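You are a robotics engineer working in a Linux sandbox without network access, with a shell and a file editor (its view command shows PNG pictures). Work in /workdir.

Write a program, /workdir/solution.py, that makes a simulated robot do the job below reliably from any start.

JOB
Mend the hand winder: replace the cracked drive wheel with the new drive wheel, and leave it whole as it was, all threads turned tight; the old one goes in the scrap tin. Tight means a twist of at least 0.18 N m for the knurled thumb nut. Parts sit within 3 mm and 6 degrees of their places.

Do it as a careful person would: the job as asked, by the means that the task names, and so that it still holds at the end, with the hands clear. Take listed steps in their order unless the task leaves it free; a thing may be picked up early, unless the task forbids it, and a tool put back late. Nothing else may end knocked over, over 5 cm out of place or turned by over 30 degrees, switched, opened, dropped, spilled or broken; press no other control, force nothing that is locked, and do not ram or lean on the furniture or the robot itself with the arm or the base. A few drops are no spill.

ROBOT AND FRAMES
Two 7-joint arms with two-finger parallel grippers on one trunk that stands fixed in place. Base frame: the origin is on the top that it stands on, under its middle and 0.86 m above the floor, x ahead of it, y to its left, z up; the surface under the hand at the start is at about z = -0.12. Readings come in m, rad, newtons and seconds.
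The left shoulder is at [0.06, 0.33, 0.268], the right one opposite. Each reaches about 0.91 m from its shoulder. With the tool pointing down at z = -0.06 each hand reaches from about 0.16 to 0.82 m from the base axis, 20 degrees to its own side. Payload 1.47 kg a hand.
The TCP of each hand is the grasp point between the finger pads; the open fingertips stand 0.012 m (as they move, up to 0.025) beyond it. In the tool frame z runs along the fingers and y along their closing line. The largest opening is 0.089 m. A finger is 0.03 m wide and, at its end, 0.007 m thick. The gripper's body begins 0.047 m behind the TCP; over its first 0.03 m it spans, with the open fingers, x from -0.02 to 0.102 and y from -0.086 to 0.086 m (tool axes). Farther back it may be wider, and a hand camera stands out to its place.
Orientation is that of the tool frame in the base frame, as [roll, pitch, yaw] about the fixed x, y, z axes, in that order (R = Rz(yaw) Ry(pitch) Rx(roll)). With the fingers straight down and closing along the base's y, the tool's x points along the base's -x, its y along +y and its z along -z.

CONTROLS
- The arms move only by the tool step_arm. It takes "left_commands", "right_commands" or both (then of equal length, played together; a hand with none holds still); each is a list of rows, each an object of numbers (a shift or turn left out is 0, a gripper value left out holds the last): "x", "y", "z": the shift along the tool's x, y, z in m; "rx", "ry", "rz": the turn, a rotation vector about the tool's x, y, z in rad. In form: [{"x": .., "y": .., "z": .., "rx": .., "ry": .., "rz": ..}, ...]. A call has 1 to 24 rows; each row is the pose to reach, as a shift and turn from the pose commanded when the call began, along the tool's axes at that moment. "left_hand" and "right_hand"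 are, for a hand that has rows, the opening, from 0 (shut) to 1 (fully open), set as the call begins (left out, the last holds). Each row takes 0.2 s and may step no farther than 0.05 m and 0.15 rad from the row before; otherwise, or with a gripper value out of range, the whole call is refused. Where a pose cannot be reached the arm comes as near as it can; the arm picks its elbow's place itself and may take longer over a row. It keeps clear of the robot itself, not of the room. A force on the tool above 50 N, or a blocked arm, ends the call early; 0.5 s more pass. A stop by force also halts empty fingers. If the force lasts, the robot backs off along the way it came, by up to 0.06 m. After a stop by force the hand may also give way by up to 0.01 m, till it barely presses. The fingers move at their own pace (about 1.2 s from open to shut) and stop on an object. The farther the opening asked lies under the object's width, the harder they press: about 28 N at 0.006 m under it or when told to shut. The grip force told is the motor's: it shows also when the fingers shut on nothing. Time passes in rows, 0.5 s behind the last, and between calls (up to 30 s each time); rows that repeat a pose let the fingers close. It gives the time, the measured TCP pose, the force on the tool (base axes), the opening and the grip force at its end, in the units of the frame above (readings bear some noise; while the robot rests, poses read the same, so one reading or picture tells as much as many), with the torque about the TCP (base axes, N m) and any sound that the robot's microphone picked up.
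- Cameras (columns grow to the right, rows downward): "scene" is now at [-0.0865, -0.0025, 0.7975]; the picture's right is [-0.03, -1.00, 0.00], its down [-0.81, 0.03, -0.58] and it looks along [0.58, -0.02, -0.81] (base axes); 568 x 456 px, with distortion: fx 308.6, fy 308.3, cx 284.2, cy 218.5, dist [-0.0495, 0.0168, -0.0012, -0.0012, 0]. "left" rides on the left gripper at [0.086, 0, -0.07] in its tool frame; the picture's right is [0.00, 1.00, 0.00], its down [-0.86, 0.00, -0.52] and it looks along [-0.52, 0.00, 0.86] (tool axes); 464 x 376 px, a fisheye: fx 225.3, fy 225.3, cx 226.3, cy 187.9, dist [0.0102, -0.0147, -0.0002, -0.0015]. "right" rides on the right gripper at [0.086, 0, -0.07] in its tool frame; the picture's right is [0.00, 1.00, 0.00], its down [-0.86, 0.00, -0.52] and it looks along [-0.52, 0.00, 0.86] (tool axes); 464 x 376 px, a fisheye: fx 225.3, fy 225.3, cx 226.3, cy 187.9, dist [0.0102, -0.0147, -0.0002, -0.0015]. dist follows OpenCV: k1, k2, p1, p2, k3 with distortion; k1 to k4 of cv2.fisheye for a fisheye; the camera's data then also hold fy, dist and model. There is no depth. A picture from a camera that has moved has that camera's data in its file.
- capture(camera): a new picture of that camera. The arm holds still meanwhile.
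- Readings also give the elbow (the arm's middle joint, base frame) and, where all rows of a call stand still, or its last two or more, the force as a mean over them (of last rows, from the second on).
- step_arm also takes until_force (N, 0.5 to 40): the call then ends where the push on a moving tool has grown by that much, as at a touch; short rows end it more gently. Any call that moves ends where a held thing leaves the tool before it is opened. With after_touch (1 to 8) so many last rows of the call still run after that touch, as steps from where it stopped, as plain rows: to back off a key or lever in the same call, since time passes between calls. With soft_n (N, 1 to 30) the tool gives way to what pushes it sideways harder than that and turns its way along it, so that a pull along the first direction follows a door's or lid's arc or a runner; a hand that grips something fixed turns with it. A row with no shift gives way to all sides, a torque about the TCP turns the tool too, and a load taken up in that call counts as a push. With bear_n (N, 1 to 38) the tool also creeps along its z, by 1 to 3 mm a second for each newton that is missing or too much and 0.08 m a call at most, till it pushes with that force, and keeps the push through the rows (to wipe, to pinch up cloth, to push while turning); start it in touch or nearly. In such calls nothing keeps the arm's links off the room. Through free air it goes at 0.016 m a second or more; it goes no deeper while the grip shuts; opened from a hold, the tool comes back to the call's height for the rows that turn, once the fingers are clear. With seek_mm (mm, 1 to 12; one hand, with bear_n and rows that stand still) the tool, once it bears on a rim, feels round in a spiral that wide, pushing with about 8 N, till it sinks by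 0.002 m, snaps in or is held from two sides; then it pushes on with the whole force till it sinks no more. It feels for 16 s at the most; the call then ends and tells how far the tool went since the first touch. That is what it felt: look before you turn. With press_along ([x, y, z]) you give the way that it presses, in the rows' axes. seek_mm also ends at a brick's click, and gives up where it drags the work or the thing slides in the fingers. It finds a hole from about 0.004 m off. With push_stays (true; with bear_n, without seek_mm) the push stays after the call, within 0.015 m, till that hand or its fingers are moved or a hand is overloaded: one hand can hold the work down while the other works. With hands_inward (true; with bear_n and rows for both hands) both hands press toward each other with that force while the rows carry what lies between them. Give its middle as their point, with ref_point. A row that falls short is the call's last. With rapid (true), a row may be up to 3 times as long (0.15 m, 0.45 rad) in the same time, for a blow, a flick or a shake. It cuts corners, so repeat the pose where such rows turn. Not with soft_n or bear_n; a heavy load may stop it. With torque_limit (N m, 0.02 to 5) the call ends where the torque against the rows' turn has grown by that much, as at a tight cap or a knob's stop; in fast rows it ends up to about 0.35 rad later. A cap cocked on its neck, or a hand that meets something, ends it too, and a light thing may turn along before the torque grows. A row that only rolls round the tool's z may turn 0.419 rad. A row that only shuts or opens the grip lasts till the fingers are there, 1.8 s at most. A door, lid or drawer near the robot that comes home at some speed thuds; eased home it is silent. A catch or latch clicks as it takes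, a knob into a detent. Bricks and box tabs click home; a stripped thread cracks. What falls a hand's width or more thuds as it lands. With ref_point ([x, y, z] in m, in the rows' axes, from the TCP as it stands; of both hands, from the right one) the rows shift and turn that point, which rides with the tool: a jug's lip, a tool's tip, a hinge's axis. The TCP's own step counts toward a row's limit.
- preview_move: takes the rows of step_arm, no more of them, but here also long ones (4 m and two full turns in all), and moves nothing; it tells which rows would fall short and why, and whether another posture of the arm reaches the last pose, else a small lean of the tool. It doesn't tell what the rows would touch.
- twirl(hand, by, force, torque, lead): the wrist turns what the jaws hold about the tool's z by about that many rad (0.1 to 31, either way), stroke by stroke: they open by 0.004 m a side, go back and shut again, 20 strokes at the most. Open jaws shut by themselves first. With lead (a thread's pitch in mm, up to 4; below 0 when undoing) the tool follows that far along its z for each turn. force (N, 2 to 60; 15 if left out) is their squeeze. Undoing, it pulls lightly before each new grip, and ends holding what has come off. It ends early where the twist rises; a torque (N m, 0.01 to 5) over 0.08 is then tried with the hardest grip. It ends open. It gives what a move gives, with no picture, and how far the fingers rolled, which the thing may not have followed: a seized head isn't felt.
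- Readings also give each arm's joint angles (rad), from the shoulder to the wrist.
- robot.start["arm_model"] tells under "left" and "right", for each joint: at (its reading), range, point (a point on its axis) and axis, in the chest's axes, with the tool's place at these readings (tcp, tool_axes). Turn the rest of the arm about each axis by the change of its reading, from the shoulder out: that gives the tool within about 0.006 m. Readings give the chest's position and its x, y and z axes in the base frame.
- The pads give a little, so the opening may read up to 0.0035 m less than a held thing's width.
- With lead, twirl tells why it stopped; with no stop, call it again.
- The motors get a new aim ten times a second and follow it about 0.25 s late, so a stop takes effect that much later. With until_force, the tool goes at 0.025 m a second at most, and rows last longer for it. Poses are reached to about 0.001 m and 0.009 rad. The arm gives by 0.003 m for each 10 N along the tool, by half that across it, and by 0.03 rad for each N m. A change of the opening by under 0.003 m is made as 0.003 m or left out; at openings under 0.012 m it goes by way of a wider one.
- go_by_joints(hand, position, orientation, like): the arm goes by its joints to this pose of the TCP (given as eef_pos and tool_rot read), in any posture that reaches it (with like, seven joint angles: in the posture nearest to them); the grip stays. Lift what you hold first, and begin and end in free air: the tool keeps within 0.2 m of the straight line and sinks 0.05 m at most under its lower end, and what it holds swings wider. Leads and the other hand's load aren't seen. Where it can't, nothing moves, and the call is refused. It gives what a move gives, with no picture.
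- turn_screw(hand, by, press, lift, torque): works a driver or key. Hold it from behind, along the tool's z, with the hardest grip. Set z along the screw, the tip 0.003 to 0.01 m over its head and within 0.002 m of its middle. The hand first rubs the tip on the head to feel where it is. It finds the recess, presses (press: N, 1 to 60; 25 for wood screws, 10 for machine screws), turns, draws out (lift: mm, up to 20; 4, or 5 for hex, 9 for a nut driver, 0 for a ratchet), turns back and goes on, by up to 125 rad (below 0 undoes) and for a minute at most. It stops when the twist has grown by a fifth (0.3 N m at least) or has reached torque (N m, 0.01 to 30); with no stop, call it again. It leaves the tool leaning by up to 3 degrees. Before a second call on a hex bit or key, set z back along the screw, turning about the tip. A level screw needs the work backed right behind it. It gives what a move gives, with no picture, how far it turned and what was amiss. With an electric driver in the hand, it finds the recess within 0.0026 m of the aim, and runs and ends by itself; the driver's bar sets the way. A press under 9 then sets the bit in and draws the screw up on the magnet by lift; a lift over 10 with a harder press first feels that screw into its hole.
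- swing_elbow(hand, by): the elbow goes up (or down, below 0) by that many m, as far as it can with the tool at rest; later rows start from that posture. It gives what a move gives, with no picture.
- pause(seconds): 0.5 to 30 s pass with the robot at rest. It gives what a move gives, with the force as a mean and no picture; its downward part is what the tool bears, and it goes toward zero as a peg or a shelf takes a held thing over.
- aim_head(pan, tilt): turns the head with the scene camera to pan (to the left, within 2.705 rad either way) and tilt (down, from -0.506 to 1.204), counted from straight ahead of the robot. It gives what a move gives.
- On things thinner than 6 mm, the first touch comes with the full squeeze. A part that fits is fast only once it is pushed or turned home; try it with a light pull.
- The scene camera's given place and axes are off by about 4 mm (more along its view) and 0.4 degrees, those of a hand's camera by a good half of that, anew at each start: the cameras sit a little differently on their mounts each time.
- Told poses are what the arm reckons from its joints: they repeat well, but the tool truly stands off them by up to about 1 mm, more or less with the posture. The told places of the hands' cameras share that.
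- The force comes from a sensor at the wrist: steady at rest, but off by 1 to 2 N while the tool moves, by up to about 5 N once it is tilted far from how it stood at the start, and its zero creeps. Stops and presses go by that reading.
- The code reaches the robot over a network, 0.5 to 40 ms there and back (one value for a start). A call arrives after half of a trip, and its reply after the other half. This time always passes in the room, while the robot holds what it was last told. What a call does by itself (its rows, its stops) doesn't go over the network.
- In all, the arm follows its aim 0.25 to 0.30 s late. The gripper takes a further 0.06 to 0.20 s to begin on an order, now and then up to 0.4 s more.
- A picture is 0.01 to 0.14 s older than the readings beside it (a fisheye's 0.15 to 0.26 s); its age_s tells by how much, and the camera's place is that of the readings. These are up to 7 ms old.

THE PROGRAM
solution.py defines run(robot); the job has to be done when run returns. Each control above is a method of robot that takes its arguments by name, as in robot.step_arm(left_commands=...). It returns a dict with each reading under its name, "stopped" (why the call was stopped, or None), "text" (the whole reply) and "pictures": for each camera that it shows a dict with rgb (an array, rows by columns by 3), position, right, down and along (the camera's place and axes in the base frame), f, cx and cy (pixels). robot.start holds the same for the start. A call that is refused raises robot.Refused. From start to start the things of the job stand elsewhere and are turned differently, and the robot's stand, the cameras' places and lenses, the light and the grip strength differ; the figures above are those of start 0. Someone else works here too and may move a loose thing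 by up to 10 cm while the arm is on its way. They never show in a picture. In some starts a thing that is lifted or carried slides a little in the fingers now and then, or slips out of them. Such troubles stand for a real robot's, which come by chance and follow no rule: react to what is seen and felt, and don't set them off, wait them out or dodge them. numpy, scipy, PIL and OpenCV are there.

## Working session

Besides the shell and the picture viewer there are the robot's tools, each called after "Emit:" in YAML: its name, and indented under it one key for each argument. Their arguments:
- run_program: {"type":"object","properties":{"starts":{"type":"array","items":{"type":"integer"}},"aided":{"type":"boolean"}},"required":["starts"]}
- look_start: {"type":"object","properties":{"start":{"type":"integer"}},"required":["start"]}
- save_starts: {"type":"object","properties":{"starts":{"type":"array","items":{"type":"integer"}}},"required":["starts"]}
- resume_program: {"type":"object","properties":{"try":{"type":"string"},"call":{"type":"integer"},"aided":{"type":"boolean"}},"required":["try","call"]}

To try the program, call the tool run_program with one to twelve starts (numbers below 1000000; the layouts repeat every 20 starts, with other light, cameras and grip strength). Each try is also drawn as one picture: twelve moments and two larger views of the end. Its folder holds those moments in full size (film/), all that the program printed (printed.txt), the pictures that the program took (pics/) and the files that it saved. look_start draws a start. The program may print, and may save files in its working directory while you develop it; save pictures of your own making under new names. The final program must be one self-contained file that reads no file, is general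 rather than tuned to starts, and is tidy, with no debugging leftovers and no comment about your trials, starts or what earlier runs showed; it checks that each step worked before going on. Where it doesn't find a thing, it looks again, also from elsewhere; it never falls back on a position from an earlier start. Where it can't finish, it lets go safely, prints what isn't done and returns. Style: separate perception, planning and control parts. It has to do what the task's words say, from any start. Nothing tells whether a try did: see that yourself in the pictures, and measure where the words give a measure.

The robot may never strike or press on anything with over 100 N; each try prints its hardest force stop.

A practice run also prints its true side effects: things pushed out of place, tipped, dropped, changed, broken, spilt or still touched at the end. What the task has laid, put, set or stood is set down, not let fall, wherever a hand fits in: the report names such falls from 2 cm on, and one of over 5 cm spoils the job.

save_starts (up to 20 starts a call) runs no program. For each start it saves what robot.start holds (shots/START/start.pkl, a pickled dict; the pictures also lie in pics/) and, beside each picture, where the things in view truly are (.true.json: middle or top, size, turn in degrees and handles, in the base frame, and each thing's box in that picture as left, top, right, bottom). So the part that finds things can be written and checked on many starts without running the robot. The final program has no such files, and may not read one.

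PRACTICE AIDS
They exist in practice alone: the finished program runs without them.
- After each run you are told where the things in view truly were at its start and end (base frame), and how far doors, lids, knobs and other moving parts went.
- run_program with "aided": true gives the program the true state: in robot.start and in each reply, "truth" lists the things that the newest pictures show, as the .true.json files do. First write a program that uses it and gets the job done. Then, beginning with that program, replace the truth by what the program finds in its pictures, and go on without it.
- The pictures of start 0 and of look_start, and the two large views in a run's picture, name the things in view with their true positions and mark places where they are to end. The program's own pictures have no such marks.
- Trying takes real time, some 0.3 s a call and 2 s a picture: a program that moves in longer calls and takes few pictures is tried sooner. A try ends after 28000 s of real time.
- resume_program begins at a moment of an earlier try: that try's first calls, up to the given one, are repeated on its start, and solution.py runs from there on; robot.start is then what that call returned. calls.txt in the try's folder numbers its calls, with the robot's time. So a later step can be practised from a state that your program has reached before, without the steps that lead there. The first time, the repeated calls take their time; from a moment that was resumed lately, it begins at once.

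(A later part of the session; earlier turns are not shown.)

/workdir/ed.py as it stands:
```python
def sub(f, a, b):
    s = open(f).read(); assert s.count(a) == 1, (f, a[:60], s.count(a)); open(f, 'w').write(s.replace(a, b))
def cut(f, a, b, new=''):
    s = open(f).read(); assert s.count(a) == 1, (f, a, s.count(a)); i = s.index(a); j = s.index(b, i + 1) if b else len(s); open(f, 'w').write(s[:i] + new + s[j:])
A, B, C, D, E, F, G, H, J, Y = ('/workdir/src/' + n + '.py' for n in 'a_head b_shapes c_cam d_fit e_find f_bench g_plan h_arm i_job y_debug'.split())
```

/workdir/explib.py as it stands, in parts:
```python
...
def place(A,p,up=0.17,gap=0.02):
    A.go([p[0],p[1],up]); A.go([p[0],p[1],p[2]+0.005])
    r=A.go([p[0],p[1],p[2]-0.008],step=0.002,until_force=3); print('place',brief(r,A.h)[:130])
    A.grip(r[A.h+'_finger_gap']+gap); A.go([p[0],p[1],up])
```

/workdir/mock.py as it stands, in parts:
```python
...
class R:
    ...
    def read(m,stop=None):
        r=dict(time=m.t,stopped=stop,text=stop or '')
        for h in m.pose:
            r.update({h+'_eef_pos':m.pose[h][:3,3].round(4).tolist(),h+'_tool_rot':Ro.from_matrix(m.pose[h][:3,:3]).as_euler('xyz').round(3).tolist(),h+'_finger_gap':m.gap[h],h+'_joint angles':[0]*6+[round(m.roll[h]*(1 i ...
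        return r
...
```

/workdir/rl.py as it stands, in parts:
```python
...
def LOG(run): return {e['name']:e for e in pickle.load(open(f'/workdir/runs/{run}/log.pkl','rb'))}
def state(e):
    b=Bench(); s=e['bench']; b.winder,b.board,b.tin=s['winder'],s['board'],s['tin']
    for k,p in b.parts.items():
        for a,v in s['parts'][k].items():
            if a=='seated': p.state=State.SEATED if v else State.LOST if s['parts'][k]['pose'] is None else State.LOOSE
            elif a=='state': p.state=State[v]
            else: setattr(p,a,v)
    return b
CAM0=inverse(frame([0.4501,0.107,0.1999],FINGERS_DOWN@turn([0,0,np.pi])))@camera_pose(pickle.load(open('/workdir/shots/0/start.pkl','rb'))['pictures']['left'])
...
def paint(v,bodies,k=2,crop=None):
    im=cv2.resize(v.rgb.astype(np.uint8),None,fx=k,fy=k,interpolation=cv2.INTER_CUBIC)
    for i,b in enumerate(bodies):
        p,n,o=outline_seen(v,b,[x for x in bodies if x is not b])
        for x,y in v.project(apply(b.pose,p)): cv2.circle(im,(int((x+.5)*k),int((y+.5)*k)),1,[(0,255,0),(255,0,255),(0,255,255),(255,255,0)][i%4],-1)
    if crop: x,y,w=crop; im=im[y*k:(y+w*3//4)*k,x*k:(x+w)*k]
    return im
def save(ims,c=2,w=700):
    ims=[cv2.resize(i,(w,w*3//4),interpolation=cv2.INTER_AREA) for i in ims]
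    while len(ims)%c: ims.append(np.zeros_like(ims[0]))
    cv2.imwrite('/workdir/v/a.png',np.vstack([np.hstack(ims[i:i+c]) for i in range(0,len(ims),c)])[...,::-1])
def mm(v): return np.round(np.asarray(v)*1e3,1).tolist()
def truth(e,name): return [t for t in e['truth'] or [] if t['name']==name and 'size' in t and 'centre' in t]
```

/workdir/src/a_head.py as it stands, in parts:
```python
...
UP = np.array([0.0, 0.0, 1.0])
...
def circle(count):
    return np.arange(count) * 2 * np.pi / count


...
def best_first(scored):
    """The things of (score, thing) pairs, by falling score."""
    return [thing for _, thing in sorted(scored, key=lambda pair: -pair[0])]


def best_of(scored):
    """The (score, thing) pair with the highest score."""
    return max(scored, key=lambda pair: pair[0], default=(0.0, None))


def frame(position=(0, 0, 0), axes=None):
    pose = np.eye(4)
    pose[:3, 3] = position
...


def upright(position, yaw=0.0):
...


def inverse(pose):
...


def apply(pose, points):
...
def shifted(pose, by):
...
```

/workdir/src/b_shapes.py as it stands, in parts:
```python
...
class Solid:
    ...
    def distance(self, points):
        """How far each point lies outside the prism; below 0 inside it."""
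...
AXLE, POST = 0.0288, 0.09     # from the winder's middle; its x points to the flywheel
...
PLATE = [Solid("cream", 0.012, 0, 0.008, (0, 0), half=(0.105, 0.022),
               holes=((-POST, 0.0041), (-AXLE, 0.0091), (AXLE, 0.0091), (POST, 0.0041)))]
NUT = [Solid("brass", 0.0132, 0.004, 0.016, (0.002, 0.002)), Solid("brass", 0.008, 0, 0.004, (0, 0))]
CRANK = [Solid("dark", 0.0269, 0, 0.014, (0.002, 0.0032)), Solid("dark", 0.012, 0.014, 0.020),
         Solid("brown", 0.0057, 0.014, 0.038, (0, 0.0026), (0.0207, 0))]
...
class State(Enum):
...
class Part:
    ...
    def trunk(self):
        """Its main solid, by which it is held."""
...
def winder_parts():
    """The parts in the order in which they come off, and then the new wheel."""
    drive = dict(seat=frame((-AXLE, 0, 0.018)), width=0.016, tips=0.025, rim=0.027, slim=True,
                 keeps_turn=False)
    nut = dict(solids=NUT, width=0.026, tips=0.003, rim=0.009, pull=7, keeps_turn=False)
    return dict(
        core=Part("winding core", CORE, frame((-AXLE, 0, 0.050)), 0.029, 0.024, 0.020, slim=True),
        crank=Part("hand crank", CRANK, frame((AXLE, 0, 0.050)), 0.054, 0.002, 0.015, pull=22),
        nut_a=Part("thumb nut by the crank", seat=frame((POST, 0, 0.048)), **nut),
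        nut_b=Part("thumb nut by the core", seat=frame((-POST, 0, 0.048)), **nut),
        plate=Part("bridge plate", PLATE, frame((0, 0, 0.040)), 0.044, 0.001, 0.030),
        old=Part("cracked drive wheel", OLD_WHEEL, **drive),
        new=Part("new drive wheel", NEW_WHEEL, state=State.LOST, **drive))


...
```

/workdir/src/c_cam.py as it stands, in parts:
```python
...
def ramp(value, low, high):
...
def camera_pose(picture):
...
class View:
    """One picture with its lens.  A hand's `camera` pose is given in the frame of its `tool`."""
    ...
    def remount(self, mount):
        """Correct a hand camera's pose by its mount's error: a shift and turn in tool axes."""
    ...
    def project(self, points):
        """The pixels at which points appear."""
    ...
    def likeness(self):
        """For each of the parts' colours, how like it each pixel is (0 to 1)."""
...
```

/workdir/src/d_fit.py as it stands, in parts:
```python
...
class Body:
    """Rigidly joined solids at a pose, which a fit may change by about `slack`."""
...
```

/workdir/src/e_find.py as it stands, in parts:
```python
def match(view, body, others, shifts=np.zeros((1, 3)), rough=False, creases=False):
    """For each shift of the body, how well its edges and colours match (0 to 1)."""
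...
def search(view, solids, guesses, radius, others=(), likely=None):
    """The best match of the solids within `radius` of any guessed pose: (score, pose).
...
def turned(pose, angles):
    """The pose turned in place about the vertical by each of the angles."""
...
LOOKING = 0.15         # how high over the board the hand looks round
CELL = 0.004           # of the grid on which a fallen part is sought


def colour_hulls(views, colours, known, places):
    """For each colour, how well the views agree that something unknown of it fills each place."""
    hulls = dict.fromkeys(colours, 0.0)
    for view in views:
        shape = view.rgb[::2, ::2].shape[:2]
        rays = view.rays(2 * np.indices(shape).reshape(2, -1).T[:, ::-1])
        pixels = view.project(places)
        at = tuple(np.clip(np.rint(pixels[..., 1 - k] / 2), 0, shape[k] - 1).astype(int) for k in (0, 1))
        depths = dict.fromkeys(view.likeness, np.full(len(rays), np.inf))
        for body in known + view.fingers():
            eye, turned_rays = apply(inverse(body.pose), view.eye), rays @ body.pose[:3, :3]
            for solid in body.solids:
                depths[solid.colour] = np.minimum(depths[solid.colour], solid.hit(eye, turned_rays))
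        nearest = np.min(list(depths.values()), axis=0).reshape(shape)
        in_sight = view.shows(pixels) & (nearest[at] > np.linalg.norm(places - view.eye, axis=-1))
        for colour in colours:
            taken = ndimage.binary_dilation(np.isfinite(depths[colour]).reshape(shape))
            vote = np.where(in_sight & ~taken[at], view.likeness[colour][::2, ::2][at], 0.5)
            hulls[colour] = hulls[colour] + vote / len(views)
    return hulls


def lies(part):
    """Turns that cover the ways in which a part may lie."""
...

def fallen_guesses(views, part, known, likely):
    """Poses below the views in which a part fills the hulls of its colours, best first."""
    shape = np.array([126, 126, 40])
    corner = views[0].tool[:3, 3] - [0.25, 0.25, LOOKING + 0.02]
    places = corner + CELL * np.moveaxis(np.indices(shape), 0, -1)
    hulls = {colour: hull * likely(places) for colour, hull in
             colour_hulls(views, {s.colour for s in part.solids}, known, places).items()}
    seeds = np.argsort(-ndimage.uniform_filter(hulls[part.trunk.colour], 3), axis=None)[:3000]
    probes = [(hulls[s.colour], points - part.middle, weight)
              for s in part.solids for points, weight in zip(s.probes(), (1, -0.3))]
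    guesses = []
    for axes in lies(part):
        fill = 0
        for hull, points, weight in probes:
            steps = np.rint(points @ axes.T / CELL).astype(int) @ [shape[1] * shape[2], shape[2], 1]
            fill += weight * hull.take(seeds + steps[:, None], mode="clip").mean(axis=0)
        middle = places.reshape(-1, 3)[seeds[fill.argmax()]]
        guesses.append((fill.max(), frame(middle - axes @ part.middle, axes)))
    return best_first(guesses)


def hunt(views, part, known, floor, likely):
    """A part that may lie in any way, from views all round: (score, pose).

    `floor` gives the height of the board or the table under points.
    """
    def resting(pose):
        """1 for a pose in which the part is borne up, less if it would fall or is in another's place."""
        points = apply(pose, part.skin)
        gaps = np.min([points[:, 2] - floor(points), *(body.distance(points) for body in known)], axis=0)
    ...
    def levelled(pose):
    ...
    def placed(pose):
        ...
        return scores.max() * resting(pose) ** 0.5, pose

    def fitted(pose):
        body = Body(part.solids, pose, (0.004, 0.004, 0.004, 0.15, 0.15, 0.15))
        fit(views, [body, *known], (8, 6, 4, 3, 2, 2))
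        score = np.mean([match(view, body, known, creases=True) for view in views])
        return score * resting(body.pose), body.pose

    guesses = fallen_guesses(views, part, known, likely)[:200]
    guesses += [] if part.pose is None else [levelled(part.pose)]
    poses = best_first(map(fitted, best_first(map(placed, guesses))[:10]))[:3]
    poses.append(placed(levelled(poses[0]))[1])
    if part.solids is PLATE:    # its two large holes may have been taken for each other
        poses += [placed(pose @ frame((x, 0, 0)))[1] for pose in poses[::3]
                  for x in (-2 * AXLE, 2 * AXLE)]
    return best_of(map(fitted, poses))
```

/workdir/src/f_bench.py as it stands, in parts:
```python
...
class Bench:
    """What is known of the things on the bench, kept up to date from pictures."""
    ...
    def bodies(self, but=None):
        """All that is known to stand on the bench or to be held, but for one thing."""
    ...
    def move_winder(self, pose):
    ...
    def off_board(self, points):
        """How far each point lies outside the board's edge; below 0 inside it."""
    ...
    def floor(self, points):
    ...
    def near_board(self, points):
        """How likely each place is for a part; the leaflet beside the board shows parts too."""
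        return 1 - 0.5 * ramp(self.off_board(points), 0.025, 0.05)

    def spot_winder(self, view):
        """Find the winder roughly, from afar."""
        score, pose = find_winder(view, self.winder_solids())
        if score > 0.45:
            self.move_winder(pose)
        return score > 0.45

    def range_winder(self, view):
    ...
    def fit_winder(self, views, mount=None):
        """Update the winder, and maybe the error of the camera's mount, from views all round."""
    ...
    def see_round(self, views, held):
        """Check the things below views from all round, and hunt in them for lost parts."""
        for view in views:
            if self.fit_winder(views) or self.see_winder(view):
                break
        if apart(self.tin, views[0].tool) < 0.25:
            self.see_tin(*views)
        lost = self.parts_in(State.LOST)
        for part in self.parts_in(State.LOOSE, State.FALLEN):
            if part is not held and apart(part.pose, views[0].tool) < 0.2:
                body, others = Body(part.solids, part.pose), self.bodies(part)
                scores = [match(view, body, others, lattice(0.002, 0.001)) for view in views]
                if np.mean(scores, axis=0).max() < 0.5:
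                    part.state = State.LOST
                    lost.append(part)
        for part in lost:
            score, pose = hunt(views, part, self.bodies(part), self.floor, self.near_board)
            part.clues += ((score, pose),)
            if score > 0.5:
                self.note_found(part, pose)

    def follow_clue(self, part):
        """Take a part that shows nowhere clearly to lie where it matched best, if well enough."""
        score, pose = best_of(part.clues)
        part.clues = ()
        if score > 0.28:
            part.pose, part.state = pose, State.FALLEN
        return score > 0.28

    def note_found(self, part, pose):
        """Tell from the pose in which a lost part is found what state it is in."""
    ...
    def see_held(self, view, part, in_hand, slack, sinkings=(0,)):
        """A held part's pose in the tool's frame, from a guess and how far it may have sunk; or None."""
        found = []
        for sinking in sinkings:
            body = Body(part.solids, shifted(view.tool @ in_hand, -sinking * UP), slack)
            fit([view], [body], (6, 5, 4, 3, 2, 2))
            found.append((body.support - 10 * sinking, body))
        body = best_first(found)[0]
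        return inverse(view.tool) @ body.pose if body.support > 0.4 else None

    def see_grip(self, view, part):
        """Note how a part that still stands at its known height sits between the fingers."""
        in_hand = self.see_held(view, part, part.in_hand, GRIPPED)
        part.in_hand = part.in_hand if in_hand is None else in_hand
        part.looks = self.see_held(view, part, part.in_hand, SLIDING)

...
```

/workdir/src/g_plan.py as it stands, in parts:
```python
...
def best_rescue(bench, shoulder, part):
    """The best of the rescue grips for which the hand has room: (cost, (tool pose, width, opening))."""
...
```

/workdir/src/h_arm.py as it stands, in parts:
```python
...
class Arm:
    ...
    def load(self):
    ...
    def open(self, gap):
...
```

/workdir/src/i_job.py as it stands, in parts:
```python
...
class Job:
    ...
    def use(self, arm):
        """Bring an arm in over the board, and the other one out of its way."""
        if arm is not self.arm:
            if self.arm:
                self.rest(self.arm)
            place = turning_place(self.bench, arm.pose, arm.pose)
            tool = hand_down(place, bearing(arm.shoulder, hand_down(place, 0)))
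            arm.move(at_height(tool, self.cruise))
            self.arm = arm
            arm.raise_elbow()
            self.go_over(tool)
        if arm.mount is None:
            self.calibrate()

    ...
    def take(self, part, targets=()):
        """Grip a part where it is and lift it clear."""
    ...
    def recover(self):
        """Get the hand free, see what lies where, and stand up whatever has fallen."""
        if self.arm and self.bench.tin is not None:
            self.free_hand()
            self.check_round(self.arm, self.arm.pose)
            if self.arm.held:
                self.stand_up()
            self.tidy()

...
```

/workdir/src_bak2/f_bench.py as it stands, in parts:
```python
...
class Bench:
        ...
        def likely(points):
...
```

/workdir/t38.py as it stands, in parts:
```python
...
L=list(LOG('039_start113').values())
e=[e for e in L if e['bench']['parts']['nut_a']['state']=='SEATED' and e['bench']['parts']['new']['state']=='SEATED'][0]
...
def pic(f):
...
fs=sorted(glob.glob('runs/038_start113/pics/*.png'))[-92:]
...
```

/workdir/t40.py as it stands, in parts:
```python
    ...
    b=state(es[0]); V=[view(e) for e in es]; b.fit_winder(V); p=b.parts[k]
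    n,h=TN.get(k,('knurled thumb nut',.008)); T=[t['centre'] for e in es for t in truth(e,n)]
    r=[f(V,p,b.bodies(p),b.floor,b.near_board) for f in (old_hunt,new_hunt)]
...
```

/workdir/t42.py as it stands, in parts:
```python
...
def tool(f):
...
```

View /workdir/v/a.png

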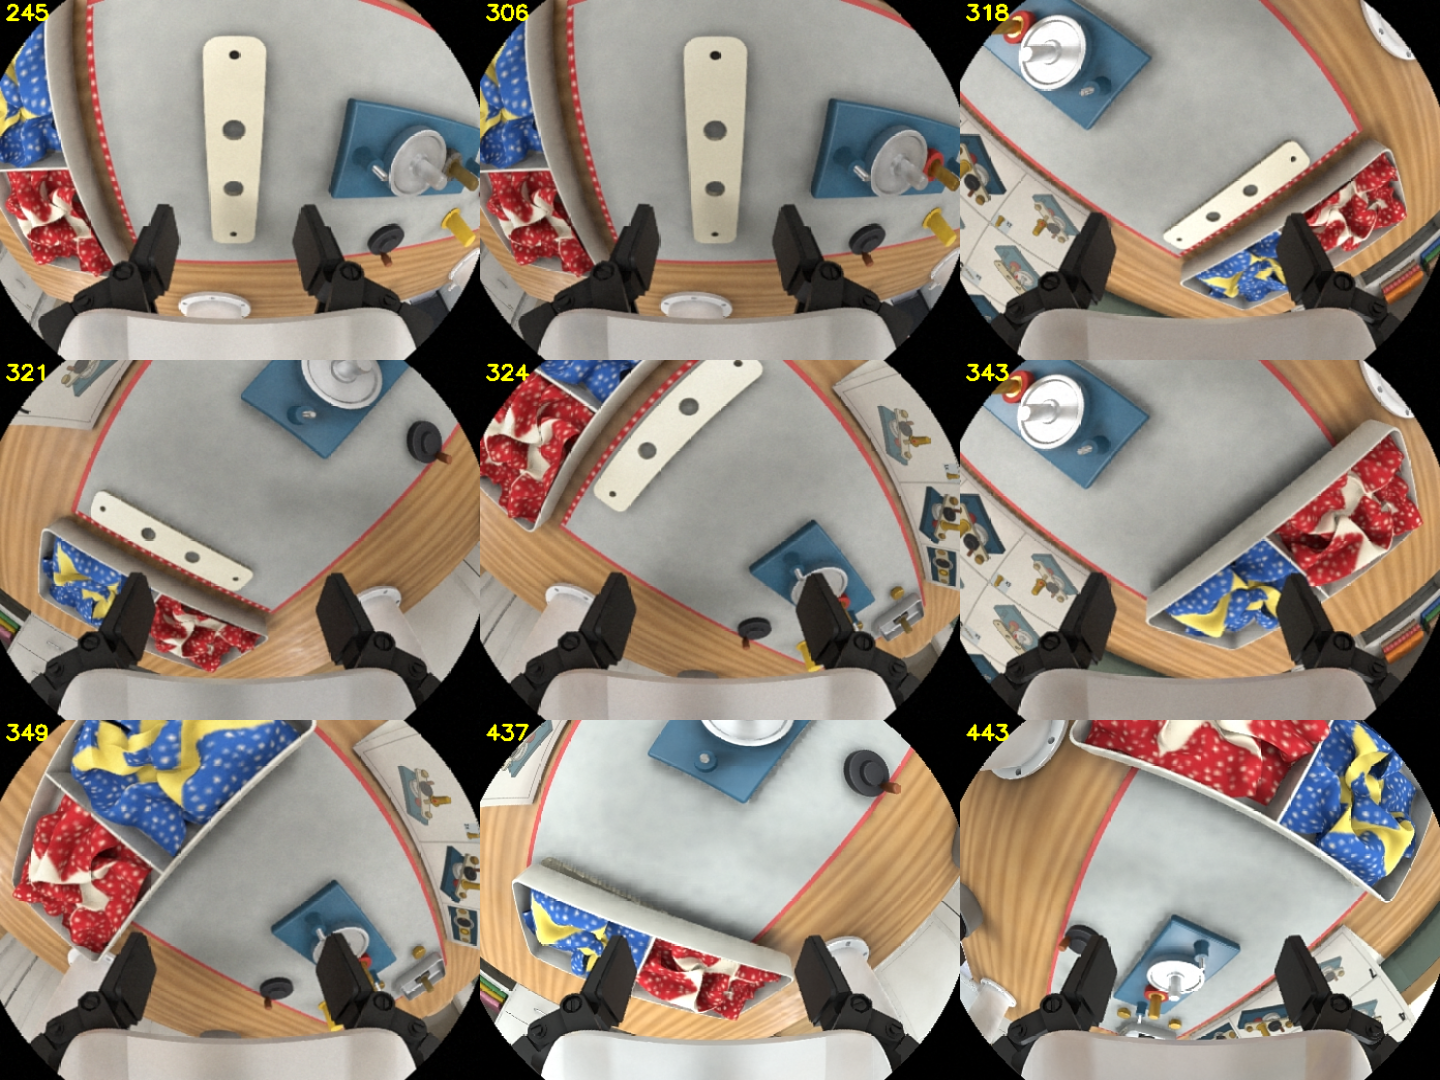

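```bash
cd /workdir; cat > fr.py <<'EOF'
# replay helpers for runs of the final build (no log): pictures by number, bench from typed-in truth
import sys,json
exec(open('/workdir/rl.py').read())
np.set_printoptions(suppress=True,precision=3,linewidth=200)
class Run:
    def __init__(s,run,winder,yaw,board,tin):
        s.fs={int(f.split('/')[-1].split('_')[0]):f for f in glob.glob(f'/workdir/runs/{run}/pics/*.png')}; s.ns=sorted(s.fs); s.mount={}
        s.w=upright(winder,np.radians(yaw)); s.b=upright([*board,winder[2]],np.pi/2); s.t=upright([*tin,winder[2]],np.pi/2)
    def bench(s,**loose):
        b=Bench(); b.board,b.tin=s.b,s.t
        for k,v in loose.items():
            p=b.parts[k]
            if v=='seated': p.state=State.SEATED
            elif v=='tin': p.state=State.SCRAPPED; p.pose=shifted(s.t,0.004*UP)
            else: p.state=State.LOOSE; p.pose=upright([*v[:2],s.w[2,3]],np.radians(v[2]) if len(v)>2 else 0)
        b.move_winder(s.w); return b
    def view(s,n):
        f=s.fs[n]; j=json.load(open(f[:-3]+'json')); j['rgb']=cv2.imread(f)[...,::-1]; side=f.split('_')[-1][:-4]
        if side=='scene': return View(j)
        v=View(j,camera_pose(j)@inverse(CAM0),CAM0,0.0888); v.side=side
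        return v.remount(s.mount[side]) if side in s.mount else v
    def four(s,n): i=s.ns.index(n); return [s.view(k) for k in s.ns[i:i+4]]
    def cal(s,n,b):
        V=s.four(n); m=np.zeros(6); ok=b.fit_winder(V,m); s.mount[V[0].side]=m; return ok,mm(m)
R142=Run('042_start142',[.382,.1,.008],90,[.372,.1],[.457,-.15])
def b142(): return R142.bench(core=(.272,-.042),crank=(.251,.098,180),nut_a=(.372,-.062),nut_b=(.473,-.041),plate=(.368,.299,0),old='tin',new='seated')
R150=Run('042_start150',[.332,.1,.008],90,[.322,.1],[.407,-.15])
def b150(): return R150.bench(core=(.262,-.081),crank=(.222,-.16,90),nut_b=(.25,.1),old='tin',new='seated')
EOF
cat > t43.py <<'EOF'
exec(open('fr.py').read())
R=R142; print(R.cal(35,R.bench()))
b=b142(); p=b.parts['plate']; V=R.four(318); b.fit_winder(V)
s,pose=hunt(V,p,b.bodies(p),b.floor,b.near_board); print(s,apply(pose,p.middle),pose[:3,:3])
p.state=State.LOST; b.note_found(p,pose); print(p.state,p.pose)
for sh in ([.06,.33,.268],[.06,-.33,.268]): print(best_rescue(b,np.array(sh),p))
save([paint(v,[Body(PLATE,pose)]) for v in V])
EOF
OMP_NUM_THREADS=1 python t43.py
```

```text
(np.True_, [-0.6, -1.1, -1.4, -1.1, -3.3, 0.2])
0.6006483539291843 [0.327 0.445 0.022] [[ 1.     0.001  0.002]
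 [-0.003  0.479  0.878]
 [-0.    -0.878  0.479]]
State.FALLEN [[ 1.     0.001  0.002  0.327]
 [-0.003  0.479  0.878  0.441]
 [-0.    -0.878  0.479  0.02 ]
 [ 0.     0.     0.     1.   ]]
(np.float64(14.500430594961493), (array([[ 0.99 , -0.002, -0.138,  0.329],
       [ 0.064, -0.878,  0.475,  0.432],
       [-0.123, -0.479, -0.869,  0.046],
       [ 0.   ,  0.   ,  0.   ,  1.   ]]), 0.008, 0.024))
(np.float64(15.862293343794807), (array([[ 0.961, -0.002,  0.278,  0.323],
       [-0.135, -0.878,  0.459,  0.432],
       [ 0.243, -0.479, -0.844,  0.046],
       [ 0.   ,  0.   ,  0.   ,  1.   ]]), 0.008, 0.024))
```

View /workdir/v/a.png

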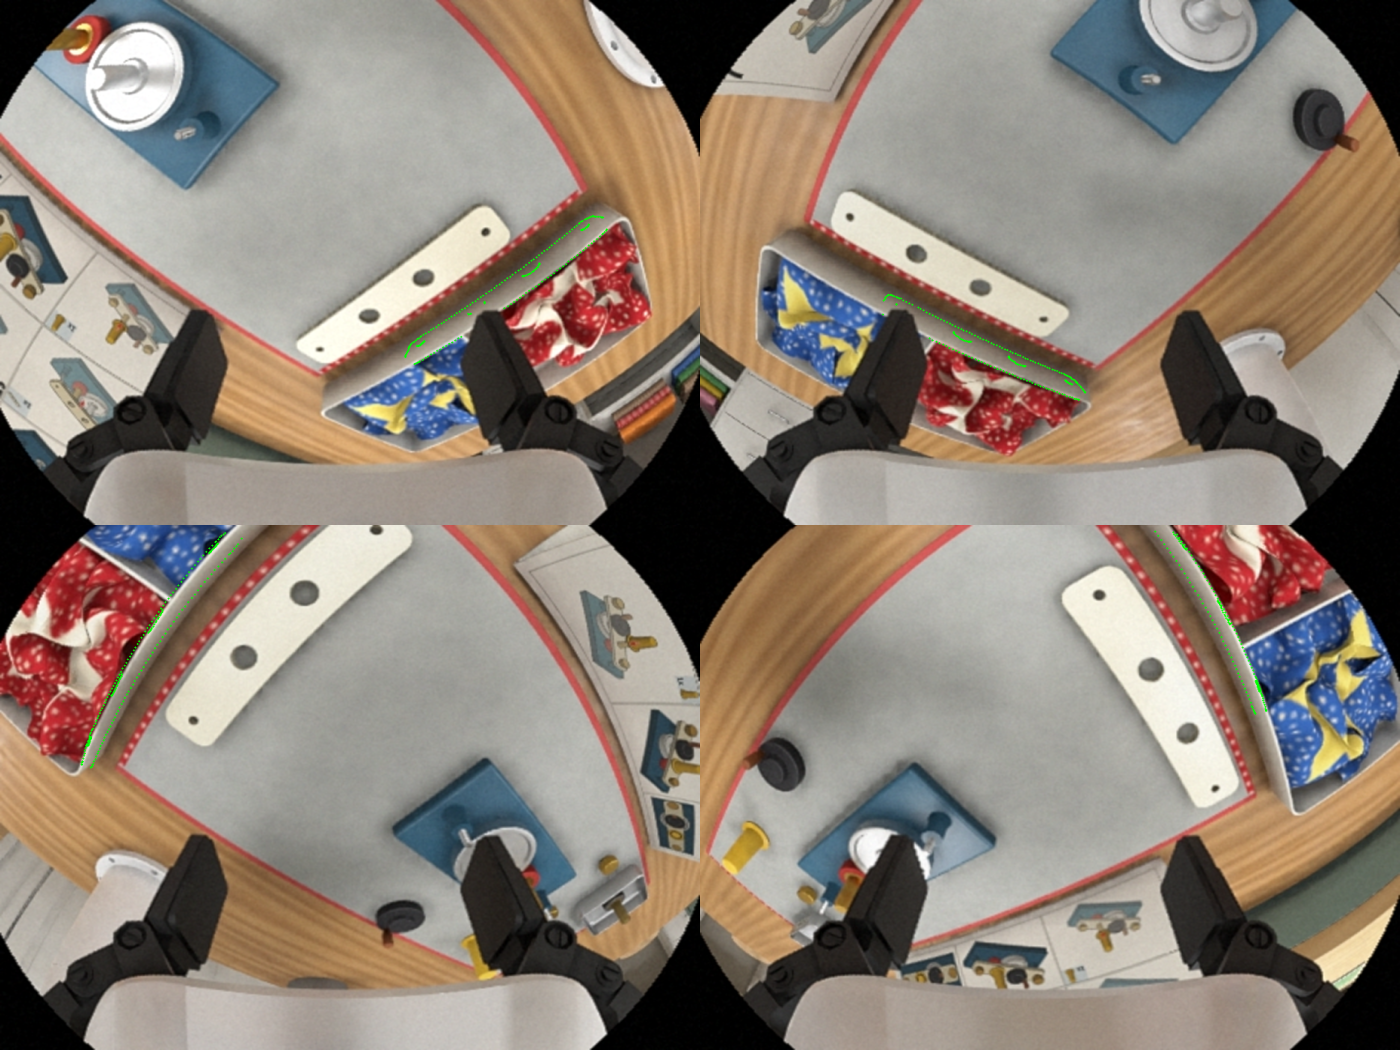

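```bash
cd /workdir; python t42.py 042_start150 | tr '|' '\n' | tail -125 | head -50 | tr '\n' '|'
```

```text
 466_L[423,-42,36] | 474_L[333,150,118] | 482_L[333,190,101] | 489_L[333,189,101] | 497_L[333,191,102] | 504_L[331,190,102] | 511_L[334,191,101] | 518_L[331,189,101] | 525_L[334,191,101] | 532_L[335,189,101] | 569_L[331,192,114] | 576_L[223,120,114] | 582_L[224,120,35] | 591_L[283,120,157] | 594_L[283,119,157] | 597_L[284,119,157] | 600_L[284,120,157] | 605_L[323,101,157] | 609_L[323,100,157] | 612_L[324,100,157] | 615_L[324,100,157] | 620_L[324,301,158] | 623_L[324,301,158] | 626_L[324,300,157] | 629_L[324,300,157] | 641_R[323,-100,158] | 645_R[323,-101,157] | 648_R[323,-100,158] | 651_R[323,-100,158] | 658_R[323,-100,159] | 661_R[323,-100,158] | 664_R[323,-100,159] | 667_R[323,-100,158] | 672_R[323,-100,158] | 675_R[323,-100,158] | 679_R[323,-100,158] | 682_R[323,-100,158] | 693_L[323,101,157] | 696_L[323,101,157] | 699_L[323,101,157] | 702_L[323,100,157] | 708_L[324,301,157] | 711_L[323,300,158] | 714_L[324,300,157] | 717_L[323,300,157] | 724_L[324,300,158] | 727_L[323,300,157] | 730_L[324,299,157] | 733_L[324,300,157] | 738_L[324,301,158] |
```

```bash
cd /workdir; cat > t44.py <<'EOF'
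exec(open('fr.py').read())
R=R150; print(R.ns[:14]); print(R.cal([n for n in R.ns if n>28][0],R.bench()))
ims=[]
for n in (591,605):
    b=b150(); p=b.parts['nut_b']; V=R.four(n); b.fit_winder(V); p.state=State.LOST
    s,pose=hunt(V,p,b.bodies(p),b.floor,b.near_board); print(s,apply(pose,p.middle),pose[:3,2])
    s,pose=hunt(V,p,b.bodies(p),b.floor,lambda x:1.0*(np.linalg.norm(x-[.1,.083,.013],axis=-1)<.04)); print(s,apply(pose,p.middle),pose[:3,2],[match(v,Body(NUT,pose),b.bodies(p),creases=True) for v in V])
    if n==591: ims+=[paint(v,[Body(NUT,pose)]) for v in V]
save(ims)
EOF
OMP_NUM_THREADS=1 python t44.py
```

```text
[0, 9, 12, 16, 20, 34, 37, 40, 44, 51, 58, 64, 71, 75]
(np.True_, [-0.6, 0.6, 0.5, -1.1, -1.7, -0.1])
0.1632737830901099 [0.332 0.191 0.066] [-0.124  0.123 -0.985]
0.4543157687509727 [0.1   0.083 0.013] [ 0.285  0.956 -0.065] [array([0.]), array([0.529]), array([0.528]), array([0.761])]
0.12423846550754479 [0.526 0.087 0.064] [ 0.116 -0.992 -0.044]
0.4361824872508876 [0.101 0.084 0.012] [ 0.278  0.96  -0.005] [array([0.]), array([0.558]), array([0.499]), array([0.688])]
```

View /workdir/v/a.png

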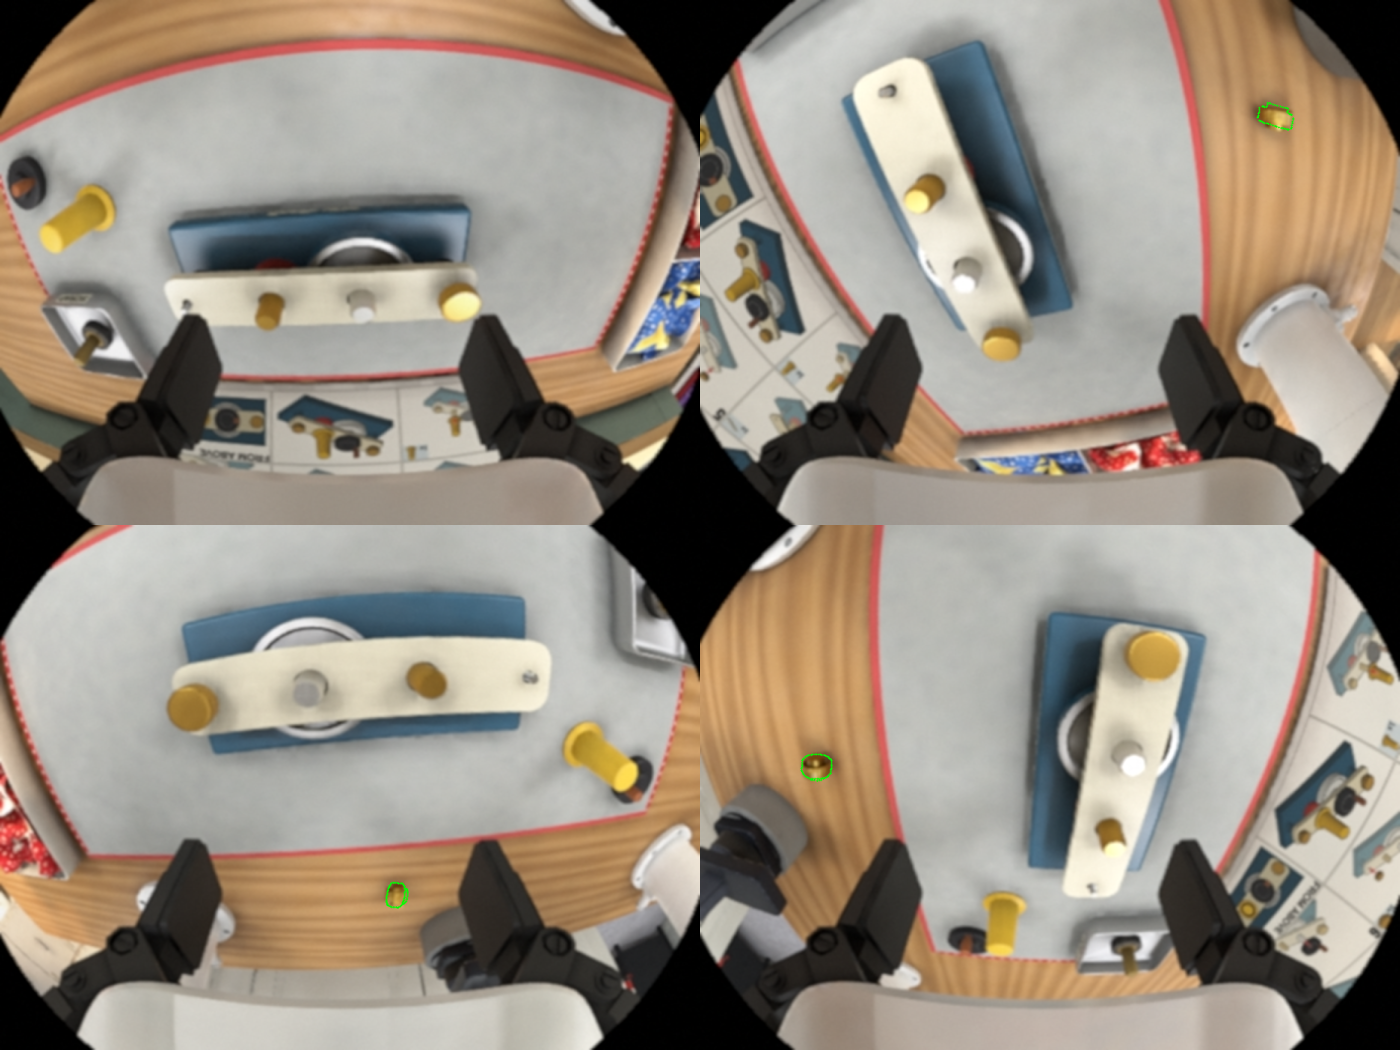

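```bash
cd /workdir; cat > mk.py <<'EOF'
# collect hunt cases: (name, view data, bench state, part key, true middle)
exec(open('fr.py').read())
TN={'core':('winding core',.031),'crank':('hand crank',.019),'plate':('bridge plate',.004),'old':('cracked drive wheel',.026),'new':('drive wheel',.026)}
def pack(v): return dict(rgb=v.rgb.astype(np.uint8),focal=v.focal,middle=v.middle,dist=v.dist,fisheye=v.fisheye,told=v.told,pose=v.pose,tool=v.tool,gap=v.gap)
def packb(b): return dict(bench=dict(winder=b.winder,board=b.board,tin=b.tin,parts={k:dict(seat=p.seat,pose=p.pose,state=p.state.name) for k,p in b.parts.items()}))
import os
os.makedirs('cases',exist_ok=True)
def add(name,V,b,k,true):
    b.fit_winder(V); b.parts[k].state=State.LOST
    pickle.dump(([pack(v) for v in V],packb(b),k,true),open(f'cases/{name}_{k}.pkl','wb'))
for run in sorted(sum((glob.glob('runs/'+g) for g in sys.argv[1:] if g!='hand'),[])):
    try: L=list(LOG(run[5:]).values())
    except Exception: continue
    if run[5:8]=='022': L=L[:12]
    R=[k for k,e in enumerate(L) if 'check_round' in e['where'] and 'calibrate' not in e['where']]
    for i in range(0,len(R)-3,4):
        es=[L[k] for k in R[i:i+4]]
        if 'state' not in es[0]['bench']['parts']['core'] or R[i+3]+1>=len(L): continue
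        for k,p in es[0]['bench']['parts'].items():
            after=L[R[i+3]+1]['bench']['parts'][k]
            if p['state']=='LOST' and (p['pose'] is not None or after['state']!='LOST'):
                n,h=TN.get(k,('knurled thumb nut',.008)); T=[t['centre'] for e in es for t in truth(e,n)]
                if not T and after['state']!='LOST': T=[apply(after['pose'],[0,0,h])]
                add(run[5:].replace('start','')+'_'+es[0]['name'],[view(e) for e in es],state(es[0]),k,T)
if 'hand' in sys.argv:
    R=R142; R.cal(35,R.bench()); add('042_142_318',R.four(318),b142(),'plate',[[.398,.384,.012]])
    R=R150; R.cal(34,R.bench()); print(R.cal(632,b150()) if 632 in R.ns else '')
    for n in (591,605,620): add(f'042_150_{n}',R.four(n),b150(),'nut_b',[[.1,.083,.013]])
    __name__='x'; exec(open('t38.py').read())
    b=bench(); m=np.zeros(6); b.fit_winder([pic(f) for f in fs[16:20]],m); e['bench']['mount']['right']=m
    for i in (0,4,12,20,76): 
        b=bench(); b.parts['nut_b'].pose=upright([.36,.3,.1]); add(f'038_113_{i}',[pic(f) for f in fs[i:i+4]],b,'nut_b',[[.396,.426,.014]])
EOF
OMP_NUM_THREADS=1 python mk.py '02[1-9]*' '03[0-5]*' '039*' '040*' hand; ls cases | wc -l
cat > hc.py <<'EOF'
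# run hunt on saved cases: python hc.py K N [phantom] patterns
exec(open('fr.py').read())
def unpack(d):
    v=View.__new__(View); v.__dict__.update(d); v.rgb=v.rgb.astype(np.float32); return v
def load(f):
    V,b,k,T=pickle.load(open(f,'rb')); b=state(b); return [unpack(v) for v in V],b,k,T
H={'core':.031,'crank':.019,'plate':.004,'old':.026,'new':.026}
if __name__=='__main__':
  for f in sorted(sum((glob.glob(f'cases/{g}.pkl') for g in sys.argv[3:]),[]))[int(sys.argv[1])::int(sys.argv[2])]:
    V,b,k,T=load(f); p=b.parts[k]; t=time.process_time()
    s,pose=b.hunt(V,p); c=apply(pose,[0,0,H.get(k,.008)])
    print(f[6:-4],f'{s:.2f}','err',round(min([np.linalg.norm(c-t) for t in T],default=-.001)*1e3),'off',round(b.off_board(c)*1e3),f'{time.process_time()-t:.0f}s',flush=True)
EOF
```

```text
74
```

```bash
cd /workdir; cat > e8.py <<'EOF'
from ed import *
sub(E, """CELL = 0.004           # of the grid on which a fallen part is sought
""", """CELL = 0.004           # of the grid on which a fallen part is sought
CLEAR = 0.7            # the score from which a match of a lost part is believed at once
FAINT = 0.28           # the score from which it is believed when there is no better one
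""")
sub(E, "view.likeness[colour][::2, ::2][at], 0.5)", "view.likeness[colour][::2, ::2][at], UNSEEN)")
sub(E, "FAINT = ", "UNSEEN = 0.4\nFAINT = ")
cut(E, "def fallen_guesses(", "def hunt(", '''def fallen_guesses(part, places, hulls):
    """Poses in which a part fills the hulls of its colours, best first."""
    seeds = np.argsort(-ndimage.uniform_filter(hulls[part.trunk.colour], 3), axis=None)[:3000]
    strides = np.array(places.strides[:3]) // places.strides[2]
    probes = [(hulls[s.colour], points - part.middle, weight)
              for s in part.solids for points, weight in zip(s.probes(), (1, -0.3))]
    guesses = []
    for axes in lies(part):
        fill = 0
        for hull, points, weight in probes:
            steps = np.rint(points @ axes.T / CELL).astype(int) @ strides
            fill += weight * hull.take(seeds + steps[:, None], mode="clip").mean(axis=0)
        middle = places.reshape(-1, 3)[seeds[fill.argmax()]]
        guesses.append((fill.max(), frame(middle - axes @ part.middle, axes)))
    return best_first(guesses)[:200]


def standing_guesses(views, part, known, level):
    """The poses in which a part that stands upright on this level matches each view best."""
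    angles = circle(60)[:30] if part.solids is PLATE else circle(6 if part.solids is CRANK else 1)
    stances = turned(upright([*views[0].tool[:2, 3], level]), angles)
    return [search(view, part.solids, stances, 0.18, known)[1] for view in views[::2]]


def guess_lists(views, part, known, floor, likely):
    """Lists of poses in which a part may lie below the views, each for another place."""
    corner = views[0].tool[:3, 3] - [0.32, 0.32, LOOKING + 0.02]
    places = corner + CELL * np.stack(np.indices((161, 161, 36)), axis=-1)
    hulls = {colour: hull * likely(places) for colour, hull in
             colour_hulls(views, {s.colour for s in part.solids}, known, places).items()}
    for tried in range(4):
        guesses = fallen_guesses(part, places, hulls)
        yield guesses
        if not tried:
            yield standing_guesses(views, part, known, floor(views[0].tool[:3, 3]))
        hulls[part.trunk.colour] *= Body(part.solids, guesses[0]).distance(places) > 0.02


''')
sub(E, """        score = np.mean([match(view, body, known, creases=True) for view in views])
        return score * resting(body.pose), body.pose
""", """        scores = [match(view, body, known, creases=True) for view in views]
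        return np.sum(scores) / max(np.count_nonzero(scores), 3) * resting(body.pose), body.pose
""")
cut(E, "    guesses = fallen_guesses(views, part, known, likely)[:200]", None, '''    found = []
    for guesses in guess_lists(views, part, known, floor, likely):
        poses = best_first(map(fitted, best_first(map(placed, guesses))[:10]))[:3]
        poses.append(placed(levelled(poses[0]))[1])
        if part.solids is PLATE:    # its two large holes may have been taken for each other
            poses += [placed(pose @ frame((x, 0, 0)))[1] for pose in poses[::3]
                      for x in (-2 * AXLE, 2 * AXLE)]
        found += map(fitted, poses)
        if best_of(found)[0] > CLEAR:
            break
    return best_of(found)

''')
sub(F, '''        """How likely each place is for a part; the leaflet beside the board shows parts too."""
        return 1 - 0.5 * ramp(self.off_board(points), 0.025, 0.05)
''', '''        """How likely each place is for a part; the leaflet beside the board shows parts too."""
        return 1 - 0.5 * ramp(self.off_board(points), 0.025, 0.05)

    def within_fall(self, points):
        """How likely each place is for a fallen part: over the board, or low on the table."""
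        return np.maximum(self.near_board(points), ramp(points[..., 2] - self.level, 0.035, 0.02))

    def hunt(self, views, part):
        return hunt(views, part, self.bodies(part), self.floor, self.within_fall)
''')
sub(F, """hunt(views, part, self.bodies(part), self.floor, self.near_board)
            part.clues += ((score, pose),)
            if score > 0.5:
""", """self.hunt(views, part)
            part.clues += ((score, pose),)
            if score > CLEAR:
""")
sub(F, """        if score > 0.28:
            part.pose, part.state = pose, State.FALLEN
        return score > 0.28
""", """        if score > FAINT:
            self.note_found(part, pose)
        return score > FAINT
""")
EOF
PYTHONPATH=. python e8.py; export OMP_NUM_THREADS=1; (python hc.py 0 2 '042*' '038*' '040*' > o1 2>&1 & python hc.py 1 2 '042*' '038*' '040*' > o2 2>&1; wait); cat o1 o2 | sort
```

```text
038_113_0_nut_b 0.79 err 41 off -37 9s
038_113_12_nut_b 0.36 err 8 off -5 35s
038_113_20_nut_b 0.35 err 499 off 60 38s
038_113_4_nut_b 0.38 err 3 off 1 37s
038_113_76_nut_b 0.50 err 124 off 92 35s
040_113_159_nut_b 0.69 err 1 off -44 36s
040_113_191_nut_b 0.85 err 1 off -42 10s
040_113_23_nut_b 0.42 err 130 off 131 37s
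040_113_37_nut_b 0.35 err 15 off -11 35s
040_113_71_nut_b 0.31 err 292 off -95 36s
040_113_9_nut_b 0.40 err 118 off 103 36s
042_142_318_plate 0.74 err 1 off -35 142s
042_150_591_nut_b 0.63 err 2 off 62 36s
042_150_605_nut_b 0.57 err 1 off 62 37s
042_150_620_nut_b 0.53 err 5 off 65 36s
```

```bash
cd /workdir; cat > t45.py <<'EOF'
__name__='x'; exec(open('hc.py').read())
out={}
for n in sys.argv[2:]:
    V,b,k,T=load(f'cases/{n}.pkl'); p=b.parts[k]; s,pose=b.hunt(V,p); out[n]=s,pose
pickle.dump(out,open(f'p{sys.argv[1]}.pkl','wb'))
EOF
export OMP_NUM_THREADS=1; (python t45.py 0 038_113_76_nut_b 040_113_23_nut_b 038_113_20_nut_b 040_113_71_nut_b & python t45.py 1 038_113_4_nut_b 042_150_591_nut_b 040_113_37_nut_b 040_113_159_nut_b; wait)
cat > t46.py <<'EOF'
__name__='x'; exec(open('hc.py').read())
rows=[]
for n,(s,pose) in {**pickle.load(open('p0.pkl','rb')),**pickle.load(open('p1.pkl','rb'))}.items():
    V,b,k,T=load(f'cases/{n}.pkl'); p=b.parts[k]; body=Body(p.solids,pose); c=apply(pose,p.middle)
    print(n,round(s,2),c,pose[:3,2],np.ravel([match(v,body,b.bodies(p),creases=True) for v in V]))
    row=[]
    for v in V:
        x,y=np.clip(v.project(c),25,[438,350]).astype(int); im=paint(v,[body],4); row.append(im[(y-25)*4:(y+25)*4,(x-25)*4:(x+25)*4])
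    rows.append(np.hstack(row))
cv2.imwrite('v/a.png',np.hstack([np.vstack(rows[:4]),np.vstack(rows[4:])])[...,::-1])
EOF
python t46.py
```

```text
038_113_76_nut_b 0.5 [0.48  0.516 0.011] [-0.418 -0.17  -0.892] [0.632 0.429 0.    0.44 ]
040_113_23_nut_b 0.42 [0.411 0.554 0.013] [-0.578 -0.497  0.648] [0.565 0.    0.    0.708]
038_113_20_nut_b 0.35 [ 0.546 -0.051  0.022] [ 0.655 -0.512 -0.556] [0.211 0.    0.554 0.737]
040_113_71_nut_b 0.31 [ 0.26  -0.088  0.012] [0.007 0.01  1.   ] [0.    0.    0.834 0.739]
038_113_4_nut_b 0.38 [0.397 0.424 0.01 ] [ 0.022 -0.359 -0.933] [0.424 0.444 0.605 0.571]
042_150_591_nut_b 0.63 [0.101 0.083 0.013] [ 0.304  0.952 -0.034] [0.    0.581 0.55  0.75 ]
040_113_37_nut_b 0.35 [0.395 0.415 0.021] [ 0.611  0.693 -0.383] [0.512 0.549 0.    0.   ]
040_113_159_nut_b 0.69 [0.441 0.174 0.02 ] [ 0.036 -0.998  0.053] [0.726 0.735 0.692 0.702]
```

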